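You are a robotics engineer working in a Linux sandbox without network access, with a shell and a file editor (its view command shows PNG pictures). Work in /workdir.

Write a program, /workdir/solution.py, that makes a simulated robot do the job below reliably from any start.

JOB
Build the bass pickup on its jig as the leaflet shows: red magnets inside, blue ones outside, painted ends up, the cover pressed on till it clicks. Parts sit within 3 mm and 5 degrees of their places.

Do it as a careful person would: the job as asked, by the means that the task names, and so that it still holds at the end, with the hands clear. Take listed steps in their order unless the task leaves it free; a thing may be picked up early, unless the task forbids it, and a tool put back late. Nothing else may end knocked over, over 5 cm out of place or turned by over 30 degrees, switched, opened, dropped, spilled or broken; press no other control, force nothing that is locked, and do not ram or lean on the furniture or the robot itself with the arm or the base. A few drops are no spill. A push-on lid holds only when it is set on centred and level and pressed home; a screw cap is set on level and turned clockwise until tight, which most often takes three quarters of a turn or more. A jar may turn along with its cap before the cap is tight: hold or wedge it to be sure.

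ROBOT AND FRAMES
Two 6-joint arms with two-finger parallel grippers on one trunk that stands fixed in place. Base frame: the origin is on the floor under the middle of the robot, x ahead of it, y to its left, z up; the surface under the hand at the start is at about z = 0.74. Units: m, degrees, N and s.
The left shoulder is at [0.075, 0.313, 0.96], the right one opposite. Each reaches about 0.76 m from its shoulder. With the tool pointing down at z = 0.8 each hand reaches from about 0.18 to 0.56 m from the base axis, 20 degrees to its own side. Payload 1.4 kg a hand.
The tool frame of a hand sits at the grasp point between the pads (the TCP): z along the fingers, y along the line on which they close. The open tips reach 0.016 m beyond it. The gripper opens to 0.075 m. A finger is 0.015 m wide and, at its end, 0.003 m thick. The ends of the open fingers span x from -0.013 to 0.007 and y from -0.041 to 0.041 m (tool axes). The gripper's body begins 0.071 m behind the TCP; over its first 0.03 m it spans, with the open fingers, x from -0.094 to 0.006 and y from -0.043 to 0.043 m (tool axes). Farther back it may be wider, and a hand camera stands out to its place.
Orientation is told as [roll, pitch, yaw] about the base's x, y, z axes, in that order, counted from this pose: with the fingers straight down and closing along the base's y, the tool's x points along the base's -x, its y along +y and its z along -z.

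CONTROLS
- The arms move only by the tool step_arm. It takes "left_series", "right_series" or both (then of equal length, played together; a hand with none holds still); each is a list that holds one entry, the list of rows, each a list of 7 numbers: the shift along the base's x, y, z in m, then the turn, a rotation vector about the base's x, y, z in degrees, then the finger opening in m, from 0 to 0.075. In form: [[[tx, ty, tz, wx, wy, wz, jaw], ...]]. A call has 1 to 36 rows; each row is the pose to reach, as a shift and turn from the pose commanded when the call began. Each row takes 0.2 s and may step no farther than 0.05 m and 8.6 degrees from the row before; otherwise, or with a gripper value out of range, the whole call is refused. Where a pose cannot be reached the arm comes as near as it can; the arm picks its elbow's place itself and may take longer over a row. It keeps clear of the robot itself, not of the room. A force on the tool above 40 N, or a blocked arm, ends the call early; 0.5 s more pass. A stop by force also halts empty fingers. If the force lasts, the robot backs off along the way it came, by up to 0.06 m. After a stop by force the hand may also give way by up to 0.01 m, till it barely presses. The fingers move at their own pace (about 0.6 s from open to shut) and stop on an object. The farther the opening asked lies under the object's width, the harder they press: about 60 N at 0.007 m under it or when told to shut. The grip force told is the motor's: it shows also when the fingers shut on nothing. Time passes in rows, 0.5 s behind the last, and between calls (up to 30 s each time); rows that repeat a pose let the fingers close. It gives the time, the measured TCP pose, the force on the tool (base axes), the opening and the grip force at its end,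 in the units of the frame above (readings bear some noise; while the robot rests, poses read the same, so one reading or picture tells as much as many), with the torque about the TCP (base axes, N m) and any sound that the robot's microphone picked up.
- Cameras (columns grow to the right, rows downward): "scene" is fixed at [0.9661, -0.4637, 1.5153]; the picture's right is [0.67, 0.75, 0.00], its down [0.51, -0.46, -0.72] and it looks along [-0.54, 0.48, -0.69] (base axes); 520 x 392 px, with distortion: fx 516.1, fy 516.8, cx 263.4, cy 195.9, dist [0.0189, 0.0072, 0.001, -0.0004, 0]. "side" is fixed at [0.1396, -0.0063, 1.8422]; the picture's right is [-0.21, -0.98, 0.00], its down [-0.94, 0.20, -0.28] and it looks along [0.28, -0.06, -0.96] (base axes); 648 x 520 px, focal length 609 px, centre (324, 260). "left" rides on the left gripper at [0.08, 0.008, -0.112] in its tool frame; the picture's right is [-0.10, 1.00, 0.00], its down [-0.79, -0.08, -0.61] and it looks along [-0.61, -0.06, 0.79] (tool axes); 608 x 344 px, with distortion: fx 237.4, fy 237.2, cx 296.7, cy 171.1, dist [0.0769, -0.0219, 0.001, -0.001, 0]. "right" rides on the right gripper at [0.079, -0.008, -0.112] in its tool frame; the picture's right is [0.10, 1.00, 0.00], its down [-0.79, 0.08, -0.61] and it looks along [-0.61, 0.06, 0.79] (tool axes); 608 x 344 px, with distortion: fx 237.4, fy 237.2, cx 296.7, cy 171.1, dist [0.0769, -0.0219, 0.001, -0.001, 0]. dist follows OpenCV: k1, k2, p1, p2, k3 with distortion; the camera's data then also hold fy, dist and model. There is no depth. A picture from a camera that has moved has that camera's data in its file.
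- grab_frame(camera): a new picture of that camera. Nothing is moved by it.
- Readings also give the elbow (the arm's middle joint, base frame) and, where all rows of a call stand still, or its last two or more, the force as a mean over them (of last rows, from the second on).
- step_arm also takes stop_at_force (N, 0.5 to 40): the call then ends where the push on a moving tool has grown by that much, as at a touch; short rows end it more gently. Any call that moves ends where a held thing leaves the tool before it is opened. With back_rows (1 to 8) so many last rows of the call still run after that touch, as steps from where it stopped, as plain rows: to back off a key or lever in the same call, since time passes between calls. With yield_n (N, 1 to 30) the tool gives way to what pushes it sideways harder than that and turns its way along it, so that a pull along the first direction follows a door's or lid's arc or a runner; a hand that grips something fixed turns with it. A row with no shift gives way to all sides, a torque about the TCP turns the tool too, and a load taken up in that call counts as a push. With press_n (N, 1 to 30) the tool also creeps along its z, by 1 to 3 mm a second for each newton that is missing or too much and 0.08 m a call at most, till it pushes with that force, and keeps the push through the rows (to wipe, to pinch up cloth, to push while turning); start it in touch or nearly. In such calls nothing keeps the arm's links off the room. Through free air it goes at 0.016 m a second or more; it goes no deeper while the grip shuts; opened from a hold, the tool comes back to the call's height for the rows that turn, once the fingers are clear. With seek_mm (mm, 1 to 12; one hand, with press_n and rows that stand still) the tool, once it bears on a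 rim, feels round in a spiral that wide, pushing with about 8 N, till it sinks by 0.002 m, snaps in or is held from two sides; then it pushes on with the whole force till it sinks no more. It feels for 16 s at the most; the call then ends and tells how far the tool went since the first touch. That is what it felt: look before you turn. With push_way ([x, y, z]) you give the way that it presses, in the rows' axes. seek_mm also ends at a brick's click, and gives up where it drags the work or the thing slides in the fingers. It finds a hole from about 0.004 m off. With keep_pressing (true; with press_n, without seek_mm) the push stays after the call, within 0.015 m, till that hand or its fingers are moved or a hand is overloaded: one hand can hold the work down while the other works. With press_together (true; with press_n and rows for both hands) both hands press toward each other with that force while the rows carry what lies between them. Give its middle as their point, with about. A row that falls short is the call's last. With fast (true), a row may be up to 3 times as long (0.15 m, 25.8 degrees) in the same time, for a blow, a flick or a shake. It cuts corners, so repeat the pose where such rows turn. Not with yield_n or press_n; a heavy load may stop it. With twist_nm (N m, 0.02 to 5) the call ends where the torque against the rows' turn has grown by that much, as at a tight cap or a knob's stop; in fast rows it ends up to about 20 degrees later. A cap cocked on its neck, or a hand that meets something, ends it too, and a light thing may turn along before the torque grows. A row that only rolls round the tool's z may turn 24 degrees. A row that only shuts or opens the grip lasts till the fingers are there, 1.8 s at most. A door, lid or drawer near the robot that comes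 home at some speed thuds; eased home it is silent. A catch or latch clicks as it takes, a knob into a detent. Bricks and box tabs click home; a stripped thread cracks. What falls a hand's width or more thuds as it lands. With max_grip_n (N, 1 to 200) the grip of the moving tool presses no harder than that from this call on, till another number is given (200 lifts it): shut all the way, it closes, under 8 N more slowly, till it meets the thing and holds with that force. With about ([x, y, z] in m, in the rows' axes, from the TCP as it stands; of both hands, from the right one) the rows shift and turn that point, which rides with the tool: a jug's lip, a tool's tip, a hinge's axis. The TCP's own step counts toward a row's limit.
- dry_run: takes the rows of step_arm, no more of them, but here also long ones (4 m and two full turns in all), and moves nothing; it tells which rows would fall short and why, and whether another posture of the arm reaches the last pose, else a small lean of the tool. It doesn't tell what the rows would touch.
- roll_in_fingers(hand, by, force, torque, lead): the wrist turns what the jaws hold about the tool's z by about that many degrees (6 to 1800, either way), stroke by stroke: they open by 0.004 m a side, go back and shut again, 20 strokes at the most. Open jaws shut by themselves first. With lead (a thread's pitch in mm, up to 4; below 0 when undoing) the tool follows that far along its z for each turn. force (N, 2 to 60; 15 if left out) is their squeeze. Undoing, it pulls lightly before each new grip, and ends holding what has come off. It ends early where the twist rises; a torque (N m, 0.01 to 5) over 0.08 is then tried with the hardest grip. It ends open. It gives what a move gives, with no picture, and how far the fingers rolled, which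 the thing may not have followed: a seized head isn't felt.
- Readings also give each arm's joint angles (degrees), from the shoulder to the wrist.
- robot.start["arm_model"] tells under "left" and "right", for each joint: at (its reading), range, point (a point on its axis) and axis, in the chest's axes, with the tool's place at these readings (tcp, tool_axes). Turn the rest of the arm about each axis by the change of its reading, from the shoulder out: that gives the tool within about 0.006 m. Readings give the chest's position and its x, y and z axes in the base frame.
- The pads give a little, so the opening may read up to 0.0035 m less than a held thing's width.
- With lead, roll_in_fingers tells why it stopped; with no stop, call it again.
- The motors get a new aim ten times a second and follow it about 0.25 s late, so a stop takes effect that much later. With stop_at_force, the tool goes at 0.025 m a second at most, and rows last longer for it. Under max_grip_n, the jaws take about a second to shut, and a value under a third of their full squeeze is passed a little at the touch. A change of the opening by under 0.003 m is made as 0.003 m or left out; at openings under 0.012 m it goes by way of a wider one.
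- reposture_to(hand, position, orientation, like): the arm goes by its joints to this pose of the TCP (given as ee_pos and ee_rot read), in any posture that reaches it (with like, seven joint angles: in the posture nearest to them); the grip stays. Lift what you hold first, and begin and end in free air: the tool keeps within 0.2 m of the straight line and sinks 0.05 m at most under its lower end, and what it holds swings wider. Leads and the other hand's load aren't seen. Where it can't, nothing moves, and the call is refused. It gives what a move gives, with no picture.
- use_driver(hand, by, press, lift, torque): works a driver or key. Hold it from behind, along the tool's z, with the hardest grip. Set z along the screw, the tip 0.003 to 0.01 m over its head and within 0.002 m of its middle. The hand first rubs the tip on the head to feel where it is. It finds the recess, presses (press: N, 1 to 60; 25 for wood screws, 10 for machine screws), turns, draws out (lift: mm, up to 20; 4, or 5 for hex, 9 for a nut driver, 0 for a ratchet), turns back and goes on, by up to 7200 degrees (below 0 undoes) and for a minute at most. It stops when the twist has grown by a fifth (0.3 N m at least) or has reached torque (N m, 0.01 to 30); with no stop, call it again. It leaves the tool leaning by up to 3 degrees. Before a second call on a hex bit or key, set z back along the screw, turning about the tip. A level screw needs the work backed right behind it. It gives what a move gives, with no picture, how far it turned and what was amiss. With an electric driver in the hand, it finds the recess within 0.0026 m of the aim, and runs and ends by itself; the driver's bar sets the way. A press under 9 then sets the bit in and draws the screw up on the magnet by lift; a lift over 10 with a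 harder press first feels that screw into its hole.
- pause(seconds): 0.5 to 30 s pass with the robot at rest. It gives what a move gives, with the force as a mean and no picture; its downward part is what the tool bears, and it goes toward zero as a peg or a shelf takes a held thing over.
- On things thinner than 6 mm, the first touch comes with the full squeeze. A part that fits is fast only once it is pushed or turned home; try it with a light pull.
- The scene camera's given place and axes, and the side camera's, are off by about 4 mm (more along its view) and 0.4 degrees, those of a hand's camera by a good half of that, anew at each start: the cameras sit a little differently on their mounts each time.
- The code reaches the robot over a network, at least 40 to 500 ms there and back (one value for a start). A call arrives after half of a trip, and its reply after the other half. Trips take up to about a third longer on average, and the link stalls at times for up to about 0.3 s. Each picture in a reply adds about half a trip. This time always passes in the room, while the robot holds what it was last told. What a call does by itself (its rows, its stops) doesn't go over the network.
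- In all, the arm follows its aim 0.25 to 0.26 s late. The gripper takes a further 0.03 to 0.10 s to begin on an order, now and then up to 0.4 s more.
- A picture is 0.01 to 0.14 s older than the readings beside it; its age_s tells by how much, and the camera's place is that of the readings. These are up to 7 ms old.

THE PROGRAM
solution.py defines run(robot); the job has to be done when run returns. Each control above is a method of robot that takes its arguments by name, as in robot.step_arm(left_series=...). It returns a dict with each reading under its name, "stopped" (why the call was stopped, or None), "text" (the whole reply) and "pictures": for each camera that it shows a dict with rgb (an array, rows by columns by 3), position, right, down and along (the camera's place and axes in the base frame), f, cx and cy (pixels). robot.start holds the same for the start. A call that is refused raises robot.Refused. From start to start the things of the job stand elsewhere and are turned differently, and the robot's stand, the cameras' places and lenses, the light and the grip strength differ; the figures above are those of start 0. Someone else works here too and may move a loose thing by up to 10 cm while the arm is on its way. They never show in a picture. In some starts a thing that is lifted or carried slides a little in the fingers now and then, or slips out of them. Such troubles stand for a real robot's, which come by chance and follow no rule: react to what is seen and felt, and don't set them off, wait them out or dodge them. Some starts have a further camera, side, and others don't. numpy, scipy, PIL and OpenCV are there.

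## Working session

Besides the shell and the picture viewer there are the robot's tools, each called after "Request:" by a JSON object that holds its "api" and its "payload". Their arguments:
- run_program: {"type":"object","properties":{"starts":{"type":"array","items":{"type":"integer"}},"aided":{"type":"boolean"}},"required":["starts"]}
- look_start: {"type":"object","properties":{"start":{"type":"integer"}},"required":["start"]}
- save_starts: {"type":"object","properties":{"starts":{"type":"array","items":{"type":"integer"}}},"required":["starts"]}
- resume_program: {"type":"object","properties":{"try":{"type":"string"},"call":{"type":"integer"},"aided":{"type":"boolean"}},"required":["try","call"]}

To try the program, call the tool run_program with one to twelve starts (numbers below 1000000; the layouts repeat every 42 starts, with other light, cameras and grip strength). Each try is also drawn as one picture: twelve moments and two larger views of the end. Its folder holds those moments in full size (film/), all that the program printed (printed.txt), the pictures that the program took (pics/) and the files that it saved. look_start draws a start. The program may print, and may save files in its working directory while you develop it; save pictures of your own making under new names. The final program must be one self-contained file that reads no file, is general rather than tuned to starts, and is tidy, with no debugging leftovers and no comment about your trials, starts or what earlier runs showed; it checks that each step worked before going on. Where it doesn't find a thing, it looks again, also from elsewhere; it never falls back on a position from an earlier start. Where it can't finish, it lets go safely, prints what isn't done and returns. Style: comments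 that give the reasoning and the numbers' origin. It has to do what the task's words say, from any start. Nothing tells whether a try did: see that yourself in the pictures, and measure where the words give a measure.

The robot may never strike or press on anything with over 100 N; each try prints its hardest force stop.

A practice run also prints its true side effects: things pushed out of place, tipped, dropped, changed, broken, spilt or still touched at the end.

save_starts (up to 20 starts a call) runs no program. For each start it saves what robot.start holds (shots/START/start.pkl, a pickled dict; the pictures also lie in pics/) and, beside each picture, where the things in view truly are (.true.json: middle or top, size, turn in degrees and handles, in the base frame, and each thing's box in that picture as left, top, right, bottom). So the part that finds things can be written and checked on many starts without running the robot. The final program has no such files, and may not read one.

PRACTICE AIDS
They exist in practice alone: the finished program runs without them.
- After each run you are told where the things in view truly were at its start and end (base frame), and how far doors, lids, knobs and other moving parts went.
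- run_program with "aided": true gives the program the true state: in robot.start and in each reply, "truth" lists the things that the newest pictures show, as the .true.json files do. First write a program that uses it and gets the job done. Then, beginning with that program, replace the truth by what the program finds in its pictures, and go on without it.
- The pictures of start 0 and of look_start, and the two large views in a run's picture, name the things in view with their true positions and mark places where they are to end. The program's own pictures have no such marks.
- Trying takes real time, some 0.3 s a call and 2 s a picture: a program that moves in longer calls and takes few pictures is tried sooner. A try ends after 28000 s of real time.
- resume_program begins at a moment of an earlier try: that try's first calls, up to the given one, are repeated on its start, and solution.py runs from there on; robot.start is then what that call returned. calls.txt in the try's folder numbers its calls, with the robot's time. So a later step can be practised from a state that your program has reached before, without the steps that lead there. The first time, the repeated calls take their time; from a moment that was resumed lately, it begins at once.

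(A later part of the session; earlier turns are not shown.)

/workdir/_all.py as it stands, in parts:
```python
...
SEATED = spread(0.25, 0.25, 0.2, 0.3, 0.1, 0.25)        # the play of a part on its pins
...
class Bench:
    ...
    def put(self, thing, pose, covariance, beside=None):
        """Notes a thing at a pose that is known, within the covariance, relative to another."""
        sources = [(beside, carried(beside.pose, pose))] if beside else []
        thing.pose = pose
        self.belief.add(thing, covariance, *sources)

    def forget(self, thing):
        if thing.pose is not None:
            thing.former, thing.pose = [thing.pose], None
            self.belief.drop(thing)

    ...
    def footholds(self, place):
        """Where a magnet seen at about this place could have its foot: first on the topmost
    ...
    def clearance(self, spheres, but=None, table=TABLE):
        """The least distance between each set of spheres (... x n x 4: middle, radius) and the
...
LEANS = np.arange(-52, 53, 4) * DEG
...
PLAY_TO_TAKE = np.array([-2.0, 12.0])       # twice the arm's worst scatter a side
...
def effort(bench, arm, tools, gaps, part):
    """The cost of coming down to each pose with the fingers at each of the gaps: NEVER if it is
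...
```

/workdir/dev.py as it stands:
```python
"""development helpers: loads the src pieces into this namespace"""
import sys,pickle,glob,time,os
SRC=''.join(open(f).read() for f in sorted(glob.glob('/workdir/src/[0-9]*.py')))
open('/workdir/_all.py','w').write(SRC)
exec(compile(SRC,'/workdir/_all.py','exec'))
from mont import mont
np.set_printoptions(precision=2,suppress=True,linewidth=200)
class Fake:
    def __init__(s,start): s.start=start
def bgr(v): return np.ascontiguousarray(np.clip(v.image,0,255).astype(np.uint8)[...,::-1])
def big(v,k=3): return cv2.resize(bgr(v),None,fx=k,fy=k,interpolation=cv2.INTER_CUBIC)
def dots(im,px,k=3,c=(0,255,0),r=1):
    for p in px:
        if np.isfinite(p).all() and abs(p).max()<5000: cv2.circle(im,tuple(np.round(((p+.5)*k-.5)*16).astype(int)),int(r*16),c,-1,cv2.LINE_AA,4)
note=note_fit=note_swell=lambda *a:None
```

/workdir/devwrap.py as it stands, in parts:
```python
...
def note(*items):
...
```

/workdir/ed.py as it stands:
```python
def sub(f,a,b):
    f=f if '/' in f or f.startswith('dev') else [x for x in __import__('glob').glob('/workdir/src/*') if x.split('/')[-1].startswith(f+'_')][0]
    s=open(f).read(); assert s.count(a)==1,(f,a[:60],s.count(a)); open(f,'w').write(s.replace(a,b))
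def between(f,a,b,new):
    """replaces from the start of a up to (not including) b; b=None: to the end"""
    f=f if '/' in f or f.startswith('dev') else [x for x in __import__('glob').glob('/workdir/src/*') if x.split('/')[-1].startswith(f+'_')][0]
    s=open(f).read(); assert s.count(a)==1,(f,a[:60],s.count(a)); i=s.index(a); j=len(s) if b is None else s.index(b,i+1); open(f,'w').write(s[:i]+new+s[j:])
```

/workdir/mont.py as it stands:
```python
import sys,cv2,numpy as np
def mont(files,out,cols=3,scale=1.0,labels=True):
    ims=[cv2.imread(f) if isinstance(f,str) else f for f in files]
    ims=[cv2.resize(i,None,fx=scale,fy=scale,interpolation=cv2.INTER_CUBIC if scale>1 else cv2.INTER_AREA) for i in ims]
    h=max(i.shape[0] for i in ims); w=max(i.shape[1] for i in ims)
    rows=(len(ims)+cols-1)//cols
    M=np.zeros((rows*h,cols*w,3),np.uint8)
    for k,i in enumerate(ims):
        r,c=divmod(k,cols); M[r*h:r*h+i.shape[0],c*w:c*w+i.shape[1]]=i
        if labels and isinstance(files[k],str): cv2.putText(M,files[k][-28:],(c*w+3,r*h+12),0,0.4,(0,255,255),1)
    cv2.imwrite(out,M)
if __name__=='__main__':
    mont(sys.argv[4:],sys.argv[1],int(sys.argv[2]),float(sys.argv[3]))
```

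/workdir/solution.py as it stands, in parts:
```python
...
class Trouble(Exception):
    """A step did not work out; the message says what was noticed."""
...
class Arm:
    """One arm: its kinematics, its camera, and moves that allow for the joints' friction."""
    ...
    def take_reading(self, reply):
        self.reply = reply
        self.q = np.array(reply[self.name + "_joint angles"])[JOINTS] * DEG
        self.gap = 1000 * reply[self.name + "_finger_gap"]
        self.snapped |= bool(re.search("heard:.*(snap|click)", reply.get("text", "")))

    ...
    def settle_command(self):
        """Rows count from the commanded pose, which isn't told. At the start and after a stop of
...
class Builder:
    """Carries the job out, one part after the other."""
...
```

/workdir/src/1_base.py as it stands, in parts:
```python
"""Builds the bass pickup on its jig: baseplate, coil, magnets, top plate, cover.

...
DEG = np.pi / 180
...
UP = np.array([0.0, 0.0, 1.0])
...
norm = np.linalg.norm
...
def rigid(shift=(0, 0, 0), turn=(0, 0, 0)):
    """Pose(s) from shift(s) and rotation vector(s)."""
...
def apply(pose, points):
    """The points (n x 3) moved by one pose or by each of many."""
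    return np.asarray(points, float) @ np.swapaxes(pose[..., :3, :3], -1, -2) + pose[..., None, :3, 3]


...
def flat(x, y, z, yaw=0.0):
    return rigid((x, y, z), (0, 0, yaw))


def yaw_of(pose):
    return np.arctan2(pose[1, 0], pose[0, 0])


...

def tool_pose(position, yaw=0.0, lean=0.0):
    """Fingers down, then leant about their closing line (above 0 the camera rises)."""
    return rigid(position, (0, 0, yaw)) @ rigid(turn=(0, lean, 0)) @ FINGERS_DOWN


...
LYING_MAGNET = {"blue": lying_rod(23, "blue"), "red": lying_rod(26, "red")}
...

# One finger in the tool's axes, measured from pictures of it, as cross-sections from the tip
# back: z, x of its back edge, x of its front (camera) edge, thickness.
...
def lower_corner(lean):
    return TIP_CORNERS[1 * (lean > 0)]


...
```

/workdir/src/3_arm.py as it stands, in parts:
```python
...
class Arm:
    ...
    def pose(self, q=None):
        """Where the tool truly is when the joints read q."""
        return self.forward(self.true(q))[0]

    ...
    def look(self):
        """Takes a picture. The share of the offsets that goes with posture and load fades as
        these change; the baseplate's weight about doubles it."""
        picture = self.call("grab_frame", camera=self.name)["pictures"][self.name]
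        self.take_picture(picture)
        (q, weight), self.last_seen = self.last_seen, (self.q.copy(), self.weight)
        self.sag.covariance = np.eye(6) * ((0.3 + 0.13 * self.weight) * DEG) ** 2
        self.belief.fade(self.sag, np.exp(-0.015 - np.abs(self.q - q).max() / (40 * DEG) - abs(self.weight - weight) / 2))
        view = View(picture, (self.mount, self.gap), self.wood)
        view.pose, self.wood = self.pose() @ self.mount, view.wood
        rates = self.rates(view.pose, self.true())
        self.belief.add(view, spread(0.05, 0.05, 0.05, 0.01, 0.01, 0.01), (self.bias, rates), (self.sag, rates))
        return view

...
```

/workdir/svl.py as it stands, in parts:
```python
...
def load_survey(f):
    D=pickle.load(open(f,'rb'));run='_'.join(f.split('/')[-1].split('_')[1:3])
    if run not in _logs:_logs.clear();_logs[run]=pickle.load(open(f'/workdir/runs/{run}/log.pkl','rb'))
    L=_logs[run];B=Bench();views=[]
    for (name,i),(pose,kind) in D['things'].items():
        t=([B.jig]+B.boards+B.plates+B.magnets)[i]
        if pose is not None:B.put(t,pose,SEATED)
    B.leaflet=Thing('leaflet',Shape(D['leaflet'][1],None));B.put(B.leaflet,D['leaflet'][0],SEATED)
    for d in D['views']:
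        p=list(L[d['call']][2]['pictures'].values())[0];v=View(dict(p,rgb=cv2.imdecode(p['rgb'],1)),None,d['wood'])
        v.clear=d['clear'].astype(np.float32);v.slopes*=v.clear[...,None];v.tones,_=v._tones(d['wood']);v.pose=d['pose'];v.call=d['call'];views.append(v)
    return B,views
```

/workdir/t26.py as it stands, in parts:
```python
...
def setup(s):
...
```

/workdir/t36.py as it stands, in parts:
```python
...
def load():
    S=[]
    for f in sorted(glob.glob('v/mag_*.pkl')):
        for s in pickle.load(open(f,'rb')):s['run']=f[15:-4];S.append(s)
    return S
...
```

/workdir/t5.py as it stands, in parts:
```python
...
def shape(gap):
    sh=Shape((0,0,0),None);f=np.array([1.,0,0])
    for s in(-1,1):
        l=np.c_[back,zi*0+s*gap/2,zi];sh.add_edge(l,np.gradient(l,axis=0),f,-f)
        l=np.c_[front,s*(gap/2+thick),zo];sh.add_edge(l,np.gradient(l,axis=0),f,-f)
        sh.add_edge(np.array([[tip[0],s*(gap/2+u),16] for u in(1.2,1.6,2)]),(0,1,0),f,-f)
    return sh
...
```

```bash
cd /workdir && cat > t53.py <<'E'
"""which kinds of grasp get at magnets that rolled against something"""
from t26 import *
rng=np.random.default_rng(3);rows=[]
corners=[tool_pose((np.interp(l/DEG,(-36,0,1,36),(0,-7.5,7.5,0)),0,0),0,l)@rigid(-lower_corner(l)) for l in LEANS]
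for n in range(int(sys.argv[1])):
    s=int(rng.integers(42));b=setup(s);B=b.bench
    for part,seat in zip(B.plates[:2],[b.steps['baseplate'][0],b.steps['coil'][0]]):part.pose=seat.pose;b.seated[seat]=part;B.put(part,seat.pose,SEATED)
    m=B.magnets[int(rng.integers(4))];m.shape=LYING_MAGNET[m.shape.colour];L=m.shape.size[0];x0,y0=B.jig.pose[:2,3]
    for o in B.magnets:
        if o is not m and o.shape.kind=='lying':B.forget(o)
    def free(P):
        sp=np.c_[apply(P,[(x,0,6) for x in np.linspace(-L/2+2,L/2-2,5)]),np.full(5,6)]
        return B.clearance(sp[None],m,table=0)[0]>-.05
    for tr in range(999):
        place=np.array([x0+rng.uniform(-130,85),y0+rng.uniform(-300,60),800]);B.forget(m);z=B.footholds(place)[0][2];m.pose=flat(*place[:2],z,rng.uniform(0,2*np.pi));B.put(m,m.pose,SEATED)
        if not free(m.pose):continue
        for _ in range(60):
            if not free(m.pose@flat(0,1,0)):break
            m.pose=m.pose@flat(0,1,0)
        else:continue
        if abs(B.footholds(m.pose[:3,3]+50*UP)[0][2]-z)<1:break
    def best(kinds,w):
        T=m.pose@np.array([[flat(x,y,.8,yaw)@c for x,y,yaw in kinds] for c in corners])
        return min(min(effort(B,a,T,w+PLAY_TO_TAKE,m).min() for a in b.arms),99)
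    Y=(0,np.pi);X=(-np.pi/2,np.pi/2)
    r=[best([(x,0,y) for x in (3-L/2,6-L/2,0,L/2-6) for y in Y],12),best([(x,o,y) for x in (5-L/2,L/2-5) for o in (-6,6) for y in Y],12),
       best([(x,o,y) for x in (5-L/2,L/2-5) for o in (-9,9) for y in Y],12),
       best([(0,o,y) for o in (-4,0,4) for y in X],L),best([(0,o,y) for o in (-6,6) for y in X],L),best([(x,o,y) for x in (-4,4) for o in (-4,4) for y in X],L)]
    rows.append(r)
    if min(r[0],r[3])>20:print(s,(m.pose-B.jig.pose)[:3,3].round(),round(m.pose[0,3]),round(yaw_of(m.pose)/DEG),np.round(r,1),flush=True)
R=np.array(rows)<20
for c in ([0],[0,3],[0,1],[0,2],[0,1,3],[0,2,3],[0,1,4],[0,2,4],[0,2,5],[0,1,2,3,4,5]):print(c,R[:,c].any(1).mean().round(2))
E
timeout 570 python3 t53.py 110
```

```text
10 [-53. -35.   0.] 417 -100 [99.  99.   0.7 99.   4.  99. ]
5 [ -74. -235.    0.] 396 -91 [99.  99.  99.  99.   0.1 99. ]
22 [  19. -100.    0.] 589 -81 [99 99 99 99 99 99]
38 [-54. -24.   0.] 416 -113 [99.   4.9  0.1 99.  99.  99. ]
4 [ -76. -153.    0.] 394 -103 [99.  99.   0.2 99.  99.  99. ]
31 [ -76. -229.    0.] 494 -101 [99.  99.   0.2 99.  99.  99. ]
32 [ -77. -261.    0.] 393 -74 [99. 99.  0. 99. 99. 99.]
7 [-17.  52.  21.] 453 -172 [99.   1.5  0.  99.  99.  99. ]
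6 [ -76. -250.    0.] 394 -79 [99.  99.   0.5 99.   0.6 99. ]
0 [ -77. -221.    0.] 443 -76 [99.   2.8  0.  99.  99.  99. ]
15 [ -77. -214.    0.] 393 -106 [99.  3.  0. 99. 99. 99.]
22 [ 53. -50.   0.] 623 101 [99 99 99 99 99 99]
29 [ -76. -265.    0.] 394 -101 [99.  99.   0.  99.   0.4 99. ]
28 [ -87. -293.    0.] 433 -169 [99.  99.  99.  99.  99.   2.2]
33 [  79. -129.    0.] 549 -53 [99 99 99 99 99 99]
6 [  -5. -120.    0.] 465 155 [99.   0.8  0.  99.   0.5  0.6]
33 [ -78. -260.    0.] 392 -70 [99.   0.8  0.  99.  99.  99. ]
4 [-53.  34.   0.] 417 -104 [99.  99.   1.7 99.  99.  99. ]
23 [ -80. -167.    0.] 390 -125 [99.  0.  0. 99. 99. 99.]
35 [-52.  17.   0.] 468 -84 [99.  99.   2.  99.   2.9 99. ]
6 [ -70. -126.    0.] 400 -123 [99.   1.6  0.  99.  99.   3.8]
9 [ 51. -97.   0.] 571 -89 [99.   8.7  2.2 99.  99.  99. ]
23 [  54. -119.    0.] 524 -155 [99.  0.  0. 99. 99. 99.]
15 [ 54. -56.   0.] 524 108 [99.  99.   0.7 99.   1.3  2.6]
20 [ 30. -91.   0.] 600 -34 [99.  99.   0.1 99.  99.  99. ]
13 [  42. -117.    0.] 512 139 [99.  99.   0.9 99.  99.  99. ]
3 [ 30. -97.   0.] 600 88 [99.  14.6  4.2 99.  99.  99. ]
31 [ -83. -281.    0.] 487 -119 [99.  99.   0.2 99.  99.  99. ]
8 [-51. -20.   0.] 419 -84 [99.  99.  99.  99.   4.4 99. ]
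29 [-20. -89.   0.] 450 20 [99.  99.  99.  99.   2.4  3.6]
9 [ -84. -251.    0.] 436 -107 [99.  99.   2.9 99.   0.2 99. ]
24 [  79. -189.    0.] 599 66 [99 99 99 99 99 99]
38 [  84. -211.    0.] 554 -100 [99.  99.  99.  99.   1.3  1.3]
23 [ -43. -119.    0.] 427 -153 [99.   0.   0.  99.   0.7  0.9]
25 [-56.  40.   0.] 464 -119 [99.  0.  0. 99. 99.  7.]
[0] 0.51
[0, 3] 0.68
[0, 1] 0.65
[0, 2] 0.84
[0, 1, 3] 0.8
[0, 2, 3] 0.92
[0, 1, 4] 0.89
[0, 2, 4] 0.95
[0, 2, 5] 0.95
[0, 1, 2, 3, 4, 5] 0.96
```

```bash
cd /workdir && python3 - <<'E'
from ed import *
between('5','''        # Where it has rolled against something, the fingers''','''        # Leant, the fingertips' lower''','''        # Where it has rolled against something, a finger wedges it off, or they close on its two ends.
        # Kinds: place of the grip along and across it, yaw, cost.
        kinds = [(x - length / 2, y, yaw, cost) for yaw in (0, np.pi) for x, y, cost in (
            (3, 0, 1.0), (6, 0, 0.0), (11, 0, 0.3), (5, -9, 9.0), (5, 9, 9.0), (length - 5, -9, 9.0), (length - 5, 9, 9.0))]
        kinds += [(0, y, yaw, 2 + abs(y) / 3) for y in (-6, 0, 6) for yaw in (-np.pi / 2, np.pi / 2)]
''')
E
cat > e5.py <<'E'


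# experiment: parts are let fall on their way, to practise the recovery
_rng = np.random.default_rng(int(_time.time() * 1000) % 100000)
_drops = {}
_deliver, _send = Builder.deliver, Arm.send
DROPS = {"plate": 1, "upright": 1}
def _exp_deliver(self, arm, seat):
    part = arm.load
    if _drops.get(part, 0) < DROPS.get(part.shape.kind, 0):
        _drops[part] = _drops.get(part, 0) + 1
        arm.drop_at = _rng.uniform(0.15, 0.9)
    _deliver(self, arm, seat)
def _exp_call(self, control, **kw):
    if control == "step_arm" and getattr(self, "drop_at", None):
        rows = kw[self.name + "_series"][0]
        k = int(self.drop_at * len(rows)); self.drop_at = None
        for r in rows[k:]: r[6] = min((self.gap + 8) / 1000, 0.075)
        del rows[k + 3:]
        self.take_reading(_call(self, control, **kw))
        note("EXP drop", self.load.name, self.pose()[:3, 3])
        self.command_known = False
        self.settle_command()
        raise Trouble("EXP dropped " + self.load.name)
    return _call(self, control, **kw)
_call = Arm.call
Arm.call = _exp_call
Builder.deliver = _exp_deliver
ROUNDS = 200
E
cat src/[0-9]*.py devwrap.py e5.py > solution.py && python3 -m py_compile solution.py; timeout 300 python3 t52.py 6 1
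```

```text
19 [  60. -248.   12.] x580 yaw-18 | r1.4 l36 | 6s
10 [ -20. -290.   12.] x450 yaw-89 | r0.9 l28 | 6s
35 [-107.  -31.    0.] x413 yaw109 | r1.4 l36 | 6s
41 [ -49. -227.   12.] x421 yaw94 | r1.4 l36 | 6s
0 [ 69. -65.   0.] x589 yaw-165 | r7.0 l28 | r1.1 l32 | 25s
30 [ 42. -90.   0.] x512 yaw42 | r9.7 l8 X | l1.1 l32 | 27s
bad 0
```

Request:
{"api": "run_program", "payload": {"starts": [47,42,43,44,58,60]}}

```text
start 47: the program ran to its end; ended at 2992 s after 1109 calls; force stops 0; side effects: none; picture: runs/035_start47/film.png
truly, at the start (base frame, m): brass baseplate middle [0.521, 0.178, 0.761], turned 167.0 degrees; copper coil middle [0.379, -0.273, 0.755], turned 38.0 degrees; short magnet middle [0.379, -0.36, 0.746], turned 85.0 degrees; tall magnet middle [0.377, -0.395, 0.753], turned 52.0 degrees; tall magnet middle [0.523, -0.216, 0.753], turned -125.0 degrees; short magnet middle [0.476, -0.41, 0.752], turned 149.0 degrees; top plate middle [0.466, 0.096, 0.759], turned -3.0 degrees; pickup cover middle [0.462, 0.026, 0.76], turned -3.0 degrees; pickup jig middle [0.47, -0.1, 0.753], turned -90.0 degrees; magnet board middle [0.47, -0.315, 0.746], turned -90.0 degrees; red patch lead middle [0.481, 0.409, 0.743]; red patch plug middle [0.46, 0.285, 0.747], turned -178.0 degrees; pickup leaflet middle [0.634, -0.1, 0.883], turned -90.0 degrees; red patch plug middle [0.5, 0.285, 0.747], turned -178.0 degrees; green patch lead middle [0.56, 0.409, 0.743]; green patch plug middle [0.54, 0.285, 0.747], turned -178.0 degrees
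truly, at the end (base frame, m): brass baseplate middle [0.469, -0.101, 0.763], turned 90.0 degrees; copper coil middle [0.469, -0.1, 0.768], turned 90.0 degrees; short magnet middle [0.469, -0.071, 0.772], turned -148.0 degrees; tall magnet middle [0.469, -0.09, 0.774], turned -34.0 degrees; tall magnet middle [0.469, -0.11, 0.774], turned 27.0 degrees; short magnet middle [0.469, -0.129, 0.772], turned 165.0 degrees; top plate middle [0.469, -0.1, 0.777], turned -90.0 degrees; pickup cover middle [0.469, -0.101, 0.771], turned 90.0 degrees; red patch lead middle [0.481, 0.409, 0.743]; red patch plug middle [0.46, 0.285, 0.747], turned -178.0 degrees; yellow patch plug middle [0.46, -0.486, 0.747], turned 2.0 degrees; magnet board middle [0.464, -0.316, 0.746], turned -87.0 degrees; red patch plug middle [0.5, 0.285, 0.747], turned -178.0 degrees; yellow patch plug middle [0.5, -0.486, 0.747], turned 2.0 degrees; green patch plug middle [0.54, 0.285, 0.747], turned -178.0 degrees; blue patch plug middle [0.54, -0.486, 0.747], turned 2.0 degrees
truly, parts that move: middle fret slides from 0 (shut) to 2 (open) mm: 0 at the start, 0 to 0 on the way, 0 at the end
Setback: EXP dropped baseplate
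Setback: EXP dropped coil
Setback: EXP dropped red magnet
Setback: EXP dropped blue magnet
Setback: the blue magnet slipped out of the fingers
Setback: EXP dropped red magnet
Setback: the left arm does not reach that far
Setback: the blue magnet is not where it should be
Setback: the blue magnet is not where it should be
Setback: EXP dropped blue magnet
Setback: the blue magnet is not where it was
Setback: the red magnet slipped out of the fingers
Setback: EXP dropped top plate
Setback: EXP dropped cover
The pickup is built and its cover has clicked.
cpu 767 s, calls 1109, t 2991.9

start 42: the program ran to its end; ended at 615 s after 236 calls; force stops 0; side effects: none; picture: runs/035_start42/film.png
truly, at the start (base frame, m): brass baseplate middle [0.513, 0.284, 0.764], turned 5.0 degrees; copper coil middle [0.511, -0.307, 0.759], turned -106.0 degrees; short magnet middle [0.524, -0.116, 0.752], turned -8.0 degrees; tall magnet middle [0.49, -0.149, 0.758], turned -90.0 degrees; tall magnet middle [0.473, -0.11, 0.753], turned 113.0 degrees; short magnet middle [0.43, -0.297, 0.752], turned -108.0 degrees; top plate middle [0.519, 0.213, 0.759], turned 5.0 degrees; pickup cover middle [0.484, 0.139, 0.76], turned -23.0 degrees; plate board middle [0.512, 0.215, 0.748], turned -85.0 degrees; red patch plug middle [0.51, 0.385, 0.747], turned -178.0 degrees; yellow patch plug middle [0.51, -0.386, 0.747], turned -85.0 degrees; red patch plug middle [0.55, 0.385, 0.747], turned -178.0 degrees; yellow patch lead middle [0.53, -0.509, 0.743]; yellow patch plug middle [0.55, -0.386, 0.747], turned 2.0 degrees; pickup jig middle [0.52, 0.0, 0.753], turned -90.0 degrees; green patch plug middle [0.59, 0.385, 0.747], turned -178.0 degrees
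truly, at the end (base frame, m): brass baseplate middle [0.52, 0.0, 0.763], turned -90.0 degrees; copper coil middle [0.546, -0.012, 0.767], turned -90.0 degrees; short magnet middle [0.524, -0.116, 0.752], turned -8.0 degrees; tall magnet middle [0.49, -0.149, 0.758], turned -90.0 degrees; tall magnet middle [0.473, -0.11, 0.753], turned 113.0 degrees; short magnet middle [0.43, -0.297, 0.752], turned -108.0 degrees; top plate middle [0.518, 0.211, 0.759], turned 5.0 degrees; pickup cover middle [0.484, 0.139, 0.76], turned -23.0 degrees; yellow patch plug middle [0.51, -0.386, 0.747], turned 2.0 degrees; red patch plug middle [0.51, 0.385, 0.747], turned -178.0 degrees; yellow patch plug middle [0.55, -0.386, 0.747], turned 2.0 degrees; yellow patch lead middle [0.53, -0.509, 0.743]; red patch plug middle [0.55, 0.385, 0.747], turned -178.0 degrees; red patch lead middle [0.531, 0.509, 0.743]; magnet board middle [0.52, -0.215, 0.746], turned -90.0 degrees; plate board middle [0.512, 0.215, 0.748], turned -85.0 degrees
truly, parts that move: middle fret slides from 0 (shut) to 2 (open) mm: 0 at the start, 0 to 0 on the way, 0 at the end
Setback: EXP dropped baseplate
Setback: EXP dropped coil
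Setback: no hand gets at the coil
Setback: no hand gets at the coil
Setback: no hand gets at the coil
Setback: no hand gets at the coil
Setback: no hand gets at the coil
Setback: no hand gets at the coil
Setback: no hand gets at the coil
Setback: no hand gets at the coil
Setback: no hand gets at the coil
Not done: coil, magnets, top plate, cover
cpu 211 s, calls 236, t 615.2

start 43: the program ran to its end; ended at 2037 s after 879 calls; force stops 0; side effects: ms blue lead a was pushed out of place; ms blue lead was pushed out of place; picture: runs/035_start43/film.png
truly, at the start (base frame, m): brass baseplate middle [0.381, 0.245, 0.756], turned 137.0 degrees; copper coil middle [0.52, -0.31, 0.759], turned 25.0 degrees; short magnet middle [0.357, -0.311, 0.752], turned 54.0 degrees; tall magnet middle [0.44, -0.199, 0.758], turned -90.0 degrees; tall magnet middle [0.39, -0.258, 0.753], turned -96.0 degrees; short magnet middle [0.476, -0.172, 0.752], turned 94.0 degrees; top plate middle [0.477, 0.162, 0.759], turned 0.0 degrees; pickup cover middle [0.462, 0.102, 0.76], turned -176.0 degrees; magnet board middle [0.47, -0.265, 0.746], turned -90.0 degrees; pickup jig middle [0.47, -0.05, 0.753], turned -90.0 degrees; pickup leaflet middle [0.634, -0.05, 0.883], turned -90.0 degrees; plate board middle [0.47, 0.165, 0.748], turned -90.0 degrees; yellow patch plug middle [0.46, -0.436, 0.747], turned 2.0 degrees; yellow patch plug middle [0.5, -0.436, 0.747], turned 2.0 degrees; blue patch plug middle [0.54, -0.436, 0.747], turned 2.0 degrees; blue patch plug middle [0.58, -0.436, 0.747], turned 2.0 degrees
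truly, at the end (base frame, m): brass baseplate middle [0.47, -0.051, 0.763], turned -90.0 degrees; copper coil middle [0.469, -0.051, 0.768], turned 90.0 degrees; short magnet middle [0.469, -0.081, 0.772], turned -17.0 degrees; tall magnet middle [0.171, -0.184, 0.746], turned 4.0 degrees; tall magnet middle [0.469, -0.06, 0.774], turned -168.0 degrees; short magnet middle [0.471, -0.137, 0.746], turned 92.0 degrees; top plate middle [0.464, 0.156, 0.759], turned 0.0 degrees; pickup cover middle [0.463, 0.102, 0.76], turned -176.0 degrees; red patch plug middle [0.46, 0.335, 0.747], turned -178.0 degrees; yellow patch plug middle [0.454, -0.42, 0.747], turned -11.0 degrees; red patch lead middle [0.481, 0.459, 0.743]; yellow patch plug middle [0.472, -0.406, 0.747], turned -2.0 degrees; red patch plug middle [0.5, 0.335, 0.747], turned -178.0 degrees; yellow patch lead middle [0.46, -0.535, 0.743]; green patch plug middle [0.54, 0.335, 0.747], turned -178.0 degrees; blue patch plug middle [0.519, -0.343, 0.747], turned -16.0 degrees
truly, parts that move: middle fret slides from 0 (shut) to 2 (open) mm: 0 at the start, 0 to 0 on the way, 0 at the end
Setback: EXP dropped baseplate
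Setback: EXP dropped coil
Setback: EXP dropped blue magnet
Setback: EXP dropped red magnet
Setback: no hand gets at the red magnet
Setback: no hand gets at the red magnet
Setback: no hand gets at the red magnet
Setback: no hand gets at the red magnet
Setback: no hand gets at the red magnet
Setback: no hand gets at the red magnet
Setback: the blue magnet is not where it was
Setback: no hand gets at the blue magnet
Setback: no hand gets at the red magnet
Setback: no hand gets at the blue magnet
Not done: magnets, top plate, cover
cpu 594 s, calls 879, t 2036.5

start 44: the program ran to its end; ended at 2401 s after 1044 calls; force stops 0; side effects: none; picture: runs/035_start44/film.png
truly, at the start (base frame, m): brass baseplate middle [0.482, 0.254, 0.756], turned -171.0 degrees; copper coil middle [0.632, -0.342, 0.759], turned 119.0 degrees; short magnet middle [0.479, -0.353, 0.752], turned -163.0 degrees; tall magnet middle [0.478, -0.298, 0.753], turned 131.0 degrees; tall magnet middle [0.487, -0.234, 0.753], turned 35.0 degrees; short magnet middle [0.54, -0.331, 0.756], turned -90.0 degrees; top plate middle [0.569, 0.154, 0.759], turned -3.0 degrees; pickup cover middle [0.565, 0.084, 0.76], turned -3.0 degrees; plate board middle [0.563, 0.158, 0.748], turned -93.0 degrees; pickup jig middle [0.57, -0.05, 0.753], turned -90.0 degrees; magnet board middle [0.57, -0.265, 0.746], turned -90.0 degrees; red patch plug middle [0.56, 0.335, 0.747], turned -178.0 degrees; red patch plug middle [0.6, 0.335, 0.747], turned -178.0 degrees; pickup leaflet middle [0.734, -0.05, 0.883], turned -90.0 degrees
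truly, at the end (base frame, m): brass baseplate middle [0.569, -0.05, 0.763], turned 90.0 degrees; copper coil middle [0.569, -0.051, 0.768], turned -90.0 degrees; short magnet middle [0.569, -0.021, 0.772], turned -66.0 degrees; tall magnet middle [0.569, -0.06, 0.774], turned -105.0 degrees; tall magnet middle [0.569, -0.04, 0.774], turned -76.0 degrees; short magnet middle [0.569, -0.08, 0.772], turned 44.0 degrees; top plate middle [0.568, -0.05, 0.777], turned -90.0 degrees; pickup cover middle [0.49, 0.031, 0.765], turned 52.0 degrees; red patch plug middle [0.56, 0.335, 0.747], turned -178.0 degrees; yellow patch plug middle [0.56, -0.436, 0.747], turned 2.0 degrees; red patch lead middle [0.581, 0.459, 0.743]; red patch plug middle [0.6, 0.335, 0.747], turned -178.0 degrees; magnet board middle [0.569, -0.266, 0.746], turned -91.0 degrees; yellow patch plug middle [0.6, -0.436, 0.747], turned 2.0 degrees; yellow patch lead middle [0.58, -0.559, 0.743]; green patch plug middle [0.64, 0.335, 0.747], turned -178.0 degrees
Setback: EXP dropped baseplate
Setback: the coil lies so in the hand that it can't go to its seat
Setback: EXP dropped coil
Setback: EXP dropped blue magnet
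Setback: EXP dropped blue magnet
Setback: EXP dropped red magnet
Setback: EXP dropped red magnet
Setback: EXP dropped top plate
Setback: EXP dropped cover
Setback: the cream part is not found
Setback: the cream part is not found
Setback: the cream part is not found
Setback: the cream part is not found
Setback: the cream part is not found
Setback: no hand gets at the cover
Setback: no hand gets at the cover
Setback: no hand gets at the cover
Setback: no hand gets at the cover
Not done: cover
cpu 584 s, calls 1044, t 2401.0

start 58: the program ran to its end; ended at 2999 s after 1280 calls; force stops 0; side effects: none; picture: runs/035_start58/film.png
truly, at the start (base frame, m): brass baseplate middle [0.414, 0.345, 0.762], turned 176.0 degrees; copper coil middle [0.505, -0.165, 0.759], turned -90.0 degrees; short magnet middle [0.51, -0.066, 0.752], turned -34.0 degrees; tall magnet middle [0.394, -0.245, 0.753], turned 160.0 degrees; tall magnet middle [0.44, -0.187, 0.758], turned -90.0 degrees; short magnet middle [0.378, -0.193, 0.752], turned 150.0 degrees; top plate middle [0.451, 0.263, 0.759], turned -5.0 degrees; pickup cover middle [0.445, 0.193, 0.76], turned -5.0 degrees; plate board middle [0.445, 0.266, 0.748], turned -95.0 degrees; magnet board middle [0.47, -0.165, 0.746], turned -90.0 degrees; pickup jig middle [0.47, 0.05, 0.753], turned -90.0 degrees; yellow patch plug middle [0.46, -0.336, 0.747], turned 2.0 degrees; red patch plug middle [0.46, 0.435, 0.747], turned -178.0 degrees; yellow patch plug middle [0.5, -0.336, 0.747], turned 2.0 degrees; red patch plug middle [0.5, 0.435, 0.747], turned -178.0 degrees; pickup leaflet middle [0.634, 0.05, 0.883], turned -90.0 degrees
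truly, at the end (base frame, m): brass baseplate middle [0.47, 0.049, 0.763], turned 90.0 degrees; copper coil middle [0.469, 0.049, 0.768], turned -90.0 degrees; short magnet middle [0.469, 0.078, 0.773], turned 105.0 degrees; tall magnet middle [0.469, 0.039, 0.774], turned -49.0 degrees; tall magnet middle [0.469, 0.059, 0.774], turned 134.0 degrees; short magnet middle [0.469, 0.02, 0.773], turned 89.0 degrees; top plate middle [0.531, 0.061, 0.742], turned -91.0 degrees; pickup cover middle [0.445, 0.195, 0.76], turned -3.0 degrees; yellow patch plug middle [0.46, -0.336, 0.747], turned 2.0 degrees; red patch plug middle [0.46, 0.435, 0.747], turned -178.0 degrees; yellow patch lead middle [0.48, -0.459, 0.743]; yellow patch plug middle [0.5, -0.336, 0.747], turned 2.0 degrees; plate board middle [0.445, 0.266, 0.748], turned -95.0 degrees; red patch plug middle [0.5, 0.435, 0.747], turned -178.0 degrees; blue patch plug middle [0.54, -0.336, 0.747], turned 2.0 degrees; red patch lead middle [0.481, 0.559, 0.743]
truly, parts that move: middle fret slides from 0 (shut) to 2 (open) mm: 0 at the start, 0 to 0 on the way, 0 at the end
Setback: EXP dropped baseplate
Setback: the baseplate does not go down
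Setback: EXP dropped coil
Setback: EXP dropped blue magnet
Setback: EXP dropped red magnet
Setback: EXP dropped red magnet
Setback: the fingers do not get down to the blue magnet
Setback: the fingers do not get down to the blue magnet
Setback: the fingers do not get down to the blue magnet
Setback: EXP dropped blue magnet
Setback: EXP dropped top plate
Setback: no hand gets at the top plate
Setback: no hand gets at the top plate
Setback: no hand gets at the top plate
Setback: no hand gets at the top plate
Setback: no hand gets at the top plate
Setback: no hand gets at the top plate
Setback: no hand gets at the top plate
Setback: no hand gets at the top plate
Setback: no hand gets at the top plate
Not done: top plate, cover
cpu 848 s, calls 1280, t 2998.4

start 60: the program ran to its end; ended at 773 s after 281 calls; force stops 0; side effects: none; picture: runs/035_start60/film.png
truly, at the start (base frame, m): brass baseplate middle [0.583, 0.208, 0.76], turned -171.0 degrees; copper coil middle [0.48, -0.236, 0.759], turned -14.0 degrees; short magnet middle [0.443, -0.293, 0.752], turned 56.0 degrees; tall magnet middle [0.525, -0.169, 0.753], turned -176.0 degrees; tall magnet middle [0.428, -0.328, 0.753], turned 10.0 degrees; short magnet middle [0.49, -0.331, 0.756], turned -90.0 degrees; top plate middle [0.527, 0.162, 0.759], turned 0.0 degrees; pickup cover middle [0.426, 0.246, 0.75], turned -90.0 degrees; pickup jig middle [0.52, -0.05, 0.753], turned -90.0 degrees; plate board middle [0.52, 0.165, 0.748], turned -90.0 degrees; yellow patch plug middle [0.51, -0.436, 0.747], turned 2.0 degrees; yellow patch lead middle [0.53, -0.559, 0.743]; yellow patch plug middle [0.55, -0.436, 0.747], turned 2.0 degrees; blue patch plug middle [0.59, -0.436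, 0.747], turned 2.0 degrees; magnet board middle [0.52, -0.265, 0.746], turned -90.0 degrees; pickup leaflet middle [0.684, -0.05, 0.883], turned -90.0 degrees
truly, at the end (base frame, m): 
Setback: the baseplate slipped out of the fingers
Setback: EXP dropped baseplate
Setback: EXP dropped coil
Setback: no hand gets at the coil
Setback: no hand gets at the coil
Setback: no hand gets at the coil
Setback: no hand gets at the coil
Setback: no hand gets at the coil
Setback: no hand gets at the coil
Setback: no hand gets at the coil
Setback: no hand gets at the coil
Setback: no hand gets at the coil
Not done: coil, magnets, top plate, cover
cpu 278 s, calls 281, t 772.5
```

```bash
cd /workdir; for s in 42 60 44 58 43; do echo "== $s"; grep -E "EXP drop |left |TROUBLE" runs/035_start$s/notes.txt | grep -v -E "route|EXP dropped" | cut -c1-100 | uniq -f1 | tail -22; tac runs/035_start$s/notes.txt | grep -m1 -B12 survey | tac | grep "^  " | tr -s ' ' | tr '\n' ';'; echo; done; ls runs/035_start42/film
```

```text
== 42
[27] EXP drop baseplate [537.62 114.79 818.78]
[74] left baseplate 0.83 0.04 0.46
[86] EXP drop coil [516.12 -20.12 822.88]
[107] left coil 27.50 -1.69 16.38
[107] TROUBLE no hand gets at the coil
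[123] left coil 27.47 -1.39 16.27
[123] TROUBLE no hand gets at the coil
[139] left coil 27.47 -1.45 16.29
[139] TROUBLE no hand gets at the coil
[155] left coil 27.71 -1.48 16.14
[155] TROUBLE no hand gets at the coil
[171] left coil 27.64 -1.54 16.23
[171] TROUBLE no hand gets at the coil
[187] left coil 27.51 -1.35 16.16
[187] TROUBLE no hand gets at the coil
[203] left coil 27.54 -1.48 16.11
[203] TROUBLE no hand gets at the coil
[219] left coil 27.50 -1.25 16.28
[219] TROUBLE no hand gets at the coil
[235] left coil 27.76 -1.56 16.25
[235] TROUBLE no hand gets at the coil
 jig [512.10 -6.30 740.00] -91 0 ; plate board [507.00 209.10 740.00] -86 0 ; magnet board [ 509.30 -221.60 740.00] -91 0 ; baseplate [511.60 -5.70 756.10] -90 0 ; coil [536.30 -18.60 759.50] -90 16 ; top plate [512.50 205.50 757.00] -176 1 ; cover [477.40 134.10 749.70] -24 0 ; blue magnet [ 514.50 -123.00 740.00] 0 0 ; red magnet [ 464.50 -116.10 740.00] 0 0 ; red magnet [ 480.10 -155.20 745.00] 0 0 ; blue magnet [ 419.10 -301.80 740.00] 0 0;
== 60
[25] !! stopped in row 7 (left hand): the held thing left the tool; the commanded pose is now the me
[25] TROUBLE the baseplate slipped out of the fingers
[56] EXP drop baseplate [557.82  85.19 878.92]
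[137] left baseplate 1.15 0.21 0.28
[149] EXP drop coil [ 513.09 -137.03  822.36]
[168] TROUBLE no hand gets at the coil
 jig [521.10 -46.00 739.90] -89 0 ; plate board [518.70 169.30 740.00] -89 0 ; magnet board [ 523.90 -261.10 740.00] -89 0 ; baseplate [521.10 -46.00 756.00] -89 0 ; coil [680.00 201.90 767.80] -124 59 ; top plate [531.90 206.60 757.50] -41 7 ; cover [424.10 249.30 739.40] -89 0 ; blue magnet [ 447.60 -289.40 740.00] 0 0 ; red magnet [ 528.40 -168.10 740.00] 0 0 ; red magnet [ 433.50 -324.80 740.00] 0 0 ; blue magnet [ 494.90 -327.60 745.00] 0 0;
== 44
[96] left baseplate 1.02 0.26 0.26
[105] TROUBLE the coil lies so in the hand that it can't go to its seat
[106] EXP drop coil [ 617.03 -316.39  791.19]
[156] left coil 0.38 -0.28 0.38
[167] EXP drop blue magnet [ 506.08 -228.01  809.06]
[202] EXP drop blue magnet [ 482.47 -320.82  872.72]
[250] left blue magnet 0.29 -0.15 0.12
[261] EXP drop red magnet [ 468.96 -176.88  814.80]
[292] EXP drop red magnet [ 471.76 -199.36  839.51]
[331] left blue magnet [397.15  -2.54 740.56]
[355] left red magnet [386.16 -95.17 740.20]
[406] left red magnet 0.24 -0.28 0.67
[436] left blue magnet 0.22 -0.28 0.32
[454] left red magnet [390.31   0.48 739.20]
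[480] left red magnet [385.79   0.01 740.53]
[511] left red magnet 0.16 0.74 0.49
[543] left top plate [390.30  -0.71 740.47]
[555] EXP drop top plate [510.71 -12.07 814.81]
[604] left top plate 0.58 -0.25 0.77
[616] EXP drop cover [551.34 -40.24 858.09]
[685] TROUBLE the cream part is not found
[987] TROUBLE no hand gets at the cover
 jig [561.30 -36.40 739.90] -88 0 ; plate board [549.70 172.00 740.00] -92 0 ; magnet board [ 565.80 -251.90 740.00] -89 0 ; baseplate [560.80 -35.90 756.00] -89 0 ; coil [560.40 -36.20 761.00] -88 0 ; top plate [559.80 -36.20 775.00] -89 0 ; cover [ 652.00 -199.70 749.00] -85 40 ; blue magnet [561.20 -65.40 761.00] -88 0 ; red magnet [560.20 -26.50 761.10] -88 0 ; red magnet [560.70 -46.00 761.00] -88 0 ; blue magnet [559.60 -7.00 761.10] -88 0;
== 58
[211] left baseplate [310.32  -0.68 740.25]
[258] left baseplate 0.08 0.04 0.32
[270] EXP drop coil [456.88  31.13 823.31]
[291] left coil 55.43 -3.09 15.01
[329] left coil 0.91 0.47 0.38
[340] EXP drop blue magnet [440.66 -49.82 806.68]
[421] left blue magnet 0.61 -1.23 0.79
[431] EXP drop red magnet [ 440.74 -139.72  822.39]
[514] left red magnet 0.18 -1.33 0.90
[532] EXP drop red magnet [ 425.20 -134.94  840.04]
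[603] left red magnet [308.89  -0.77 743.40]
[624] left red magnet [310.22   4.62 739.26]
[688] left red magnet 0.16 -0.77 0.30
[720] TROUBLE the fingers do not get down to the blue magnet
[963] left blue magnet [310.97  -1.74 742.43]
[986] left blue magnet [312.06 -72.16 741.82]
[996] EXP drop blue magnet [354.17 -66.55 855.85]
[1035] left blue magnet [309.41   0.68 741.59]
[1057] left blue magnet [311.23 -71.26 741.42]
[1106] left blue magnet 0.41 -0.40 0.34
[1116] EXP drop top plate [450.85  56.11 826.23]
[1167] TROUBLE no hand gets at the top plate
 jig [451.40 44.10 739.80] -91 0 ; plate board [429.60 261.10 740.00] -96 0 ; magnet board [ 448.30 -171.40 740.00] -91 0 ; baseplate [451.00 43.70 755.80] -91 0 ; coil [450.70 43.40 760.80] -90 0 ; top plate [514.00 54.20 740.50] -90 14 ; cover [428.30 189.90 749.50] -4 0 ; blue magnet [450.40 14.20 760.80] -90 0 ; red magnet [450.60 33.70 760.80] -90 0 ; red magnet [450.80 53.20 760.80] -90 0 ; blue magnet [450.90 72.70 760.80] -90 0;
== 43
[27] EXP drop baseplate [466.91 150.45 834.04]
[74] left baseplate 1.11 0.05 0.34
[90] EXP drop coil [ 532.73 -213.92  804.13]
[139] left coil 0.76 -0.06 0.85
[149] EXP drop blue magnet [ 467.03 -100.78  815.20]
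[248] left blue magnet 0.70 -1.10 1.01
[258] EXP drop red magnet [477.35 -59.03 842.83]
[363] left red magnet 0.15 -1.50 0.47
[363] TROUBLE no hand gets at the red magnet
[719] TROUBLE the blue magnet is not where it was
[786] TROUBLE no hand gets at the blue magnet
[832] TROUBLE no hand gets at the red magnet
[878] TROUBLE no hand gets at the blue magnet
 jig [485.10 -35.00 740.00] -87 0 ; plate board [477.00 179.70 740.00] -87 0 ; magnet board [ 490.60 -215.60 740.00] -78 0 ; baseplate [484.70 -34.80 756.10] -88 0 ; coil [484.40 -34.80 761.40] -88 0 ; top plate [468.90 170.90 757.20] -178 2 ; cover [470.80 117.00 749.90] -173 0 ; blue magnet [485.60 -64.10 761.40] -88 0 ; red magnet [484.80 -44.60 761.40] -88 0 ; red magnet [606.90 142.90 740.00] -0 0 ; blue magnet [ 501.80 -135.80 740.20] -78 0;
00_0s.png
01_28s.png
02_64s.png
03_95s.png
04_130s.png
05_165s.png
06_195s.png
07_246s.png
08_313s.png
09_405s.png
10_509s.png
11_615s.png
```

```bash
cd /workdir && cat > near.py <<'E'
"""near.py run:x,y,z[:upto] ... crops of the last survey pictures round a place"""
import sys,pickle,glob,cv2,numpy as np
from mont import mont
ims=[]
for a in sys.argv[1:]:
    p=a.split(':');L=pickle.load(open(glob.glob(f'/workdir/runs/{p[0]}*')[0]+'/log.pkl','rb'));P=np.array(p[1].split(','),float)/1000;upto=int(p[2]) if len(p)>2 else len(L)
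    c=[]
    for k in [k for k in range(upto) if L[k][0]=='grab_frame'][-int(p[3]) if len(p)>3 else -12:]:
        q=list(L[k][2]['pictures'].values())[0];d=np.array([q['right'],q['down'],q['along']])@(P-q['position'])
        u=d[:2]/d[2];u=u*(1+.077*u@u)*q['f']+(q['cx'],q['cy'])
        if d[2]>0 and 30<u[0]<580 and 20<u[1]<290:
            im=cv2.imdecode(q['rgb'],1)[...,::-1].copy();s=int(.2/d[2]*237);cr=cv2.getRectSubPix(im,(s,int(s*.75)),tuple(map(float,u)))
            c.append((np.linalg.norm(d)+(cr.max(2)<50).mean(),k,cv2.resize(cr,(400,300),interpolation=cv2.INTER_CUBIC)))
    for _,k,im in sorted(c,key=lambda x:x[0])[:3]:cv2.putText(im,f"{p[0]} {k}",(2,16),0,.55,(0,255,255),2);ims.append(im)
mont(ims,'v/m.png',3,1)
E
python3 near.py 035_start42:546,-12,767 035_start60:520,-50,767 035_start44:490,31,765:1044:40 035_start58:531,61,742
```

```text
(no output)
```

View /workdir/v/m.png

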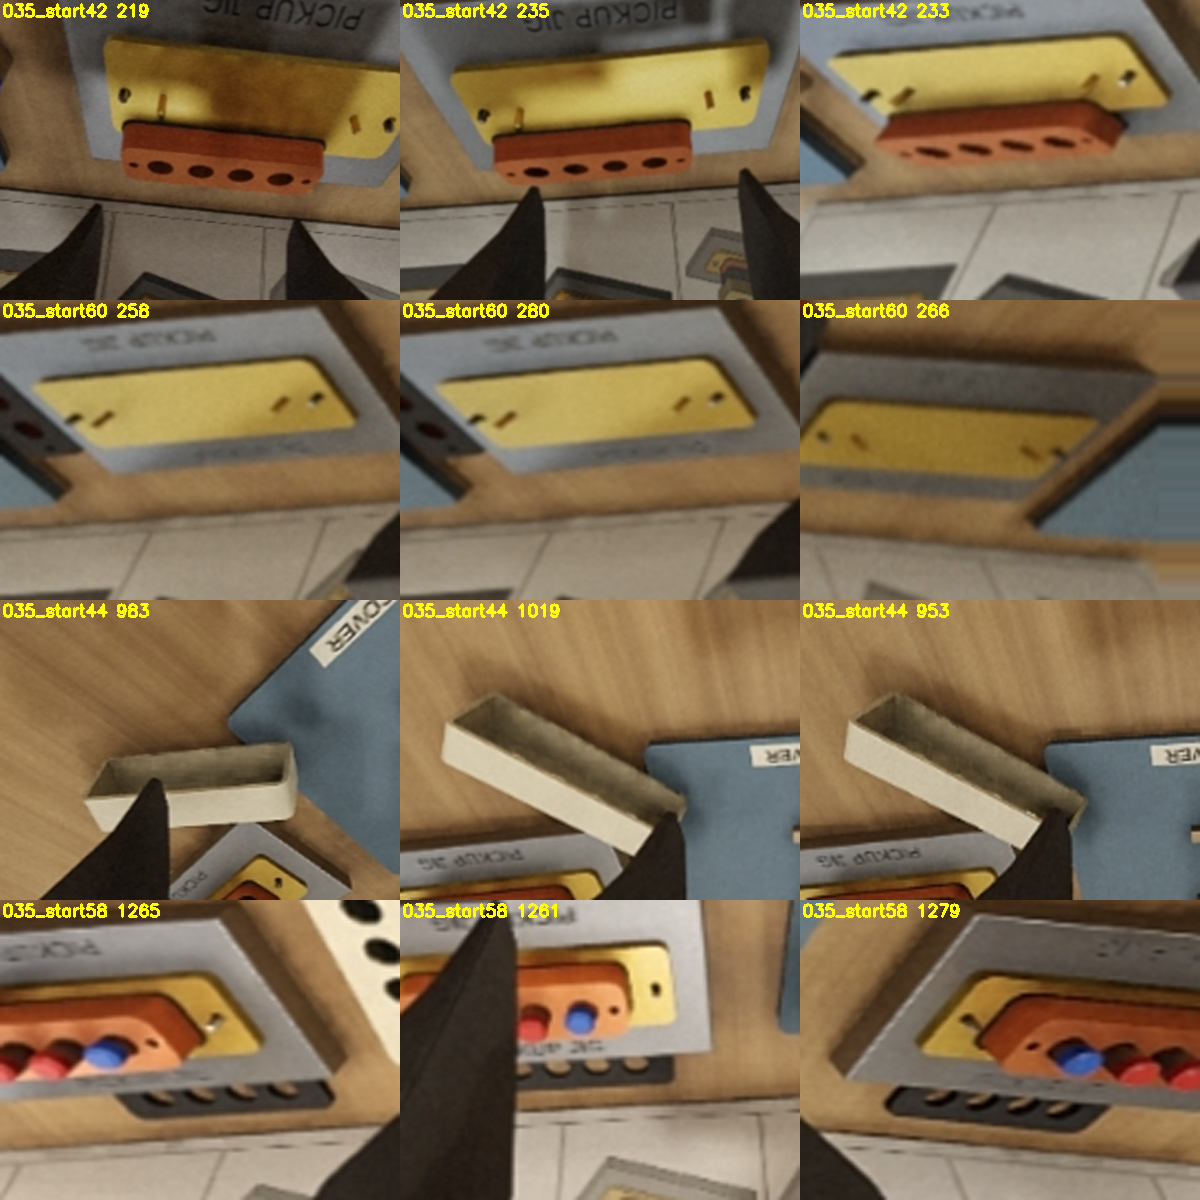

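```bash
cd /workdir && awk '/^\[/{n=substr($1,2)+0} n>=258' runs/035_start43/notes.txt | grep -E "route|TROUBLE|!!|replan|magnet board|descend" | grep -v "no hand" | tr -s ' ' | cut -c1-130 | uniq -f1 | tail -50
```

```text
[259] TROUBLE EXP dropped red magnet
 magnet board [ 494.60 -251.60 740.00] -87 0 
 magnet board [ 494.50 -251.60 740.00] -87 0 
 magnet board [ 494.60 -251.60 740.00] -87 0 
 magnet board [ 494.50 -251.50 740.00] -87 0 
[327] route red magnet right c2.5 lean-0 x0 z17.5 yaw0
[333] descend red magnet [ 0.04 -0.24 -0.94] -0.24
[363] route red magnet right c1000000.0 lean4 x-0 z15.5 yaw0
 magnet board [ 495.00 -251.00 740.00] -87 0 
 magnet board [ 495.00 -250.90 740.00] -87 0 
[427] route red magnet left c1000001.7 lean16 x-1 z15.7 yaw-0
 magnet board [ 494.90 -250.80 740.00] -87 0 
 magnet board [ 494.80 -250.80 740.00] -87 0 
 magnet board [ 494.80 -250.70 740.00] -87 0 
[491] route red magnet left c1000001.3 lean24 x-2 z15.9 yaw-0
 magnet board [ 494.60 -250.70 740.00] -87 0 
 magnet board [ 494.50 -250.70 740.00] -87 0 
[555] route red magnet left c1000001.7 lean12 x-1 z15.6 yaw-0
 magnet board [ 494.40 -250.70 740.00] -87 0 
 magnet board [ 494.40 -250.80 740.00] -87 0 
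 magnet board [ 494.40 -250.70 740.00] -87 0 
[619] route red magnet right c1000003.7 lean12 x-1 z17.6 yaw-0
 magnet board [ 494.60 -250.90 740.00] -87 0 
[683] route red magnet right c1000006.8 lean36 x-3 z16.4 yaw-0
 magnet board [ 494.40 -250.70 740.00] -87 0 
[711] route blue magnet right c15.2 lean-0 x0 z4.3 yaw-33 ->rest [350.00 0.00]
[717] descend blue magnet [-12.90 4.16 -19.08] -1.92
[719] TROUBLE the blue magnet is not where it was
 magnet board [ 490.70 -215.70 740.00] -78 0 
 magnet board [ 490.90 -215.60 740.00] -78 0 
[786] route blue magnet left c1000003.3 lean40 x-3 z5.6 yaw-3 ->rest [350.00 -3.00]
 magnet board [ 490.60 -215.50 740.00] -78 0 
 magnet board [ 490.50 -215.50 740.00] -78 0 
[832] route red magnet left c1000005.7 lean4 x-0 z15.5 yaw-0
 magnet board [ 490.60 -215.50 740.00] -78 0 
 magnet board [ 490.60 -215.60 740.00] -78 0 
[878] route blue magnet left c1000008.2 lean-48 x-0 z6.4 yaw-78 ->rest [348.00 -2.00]
```

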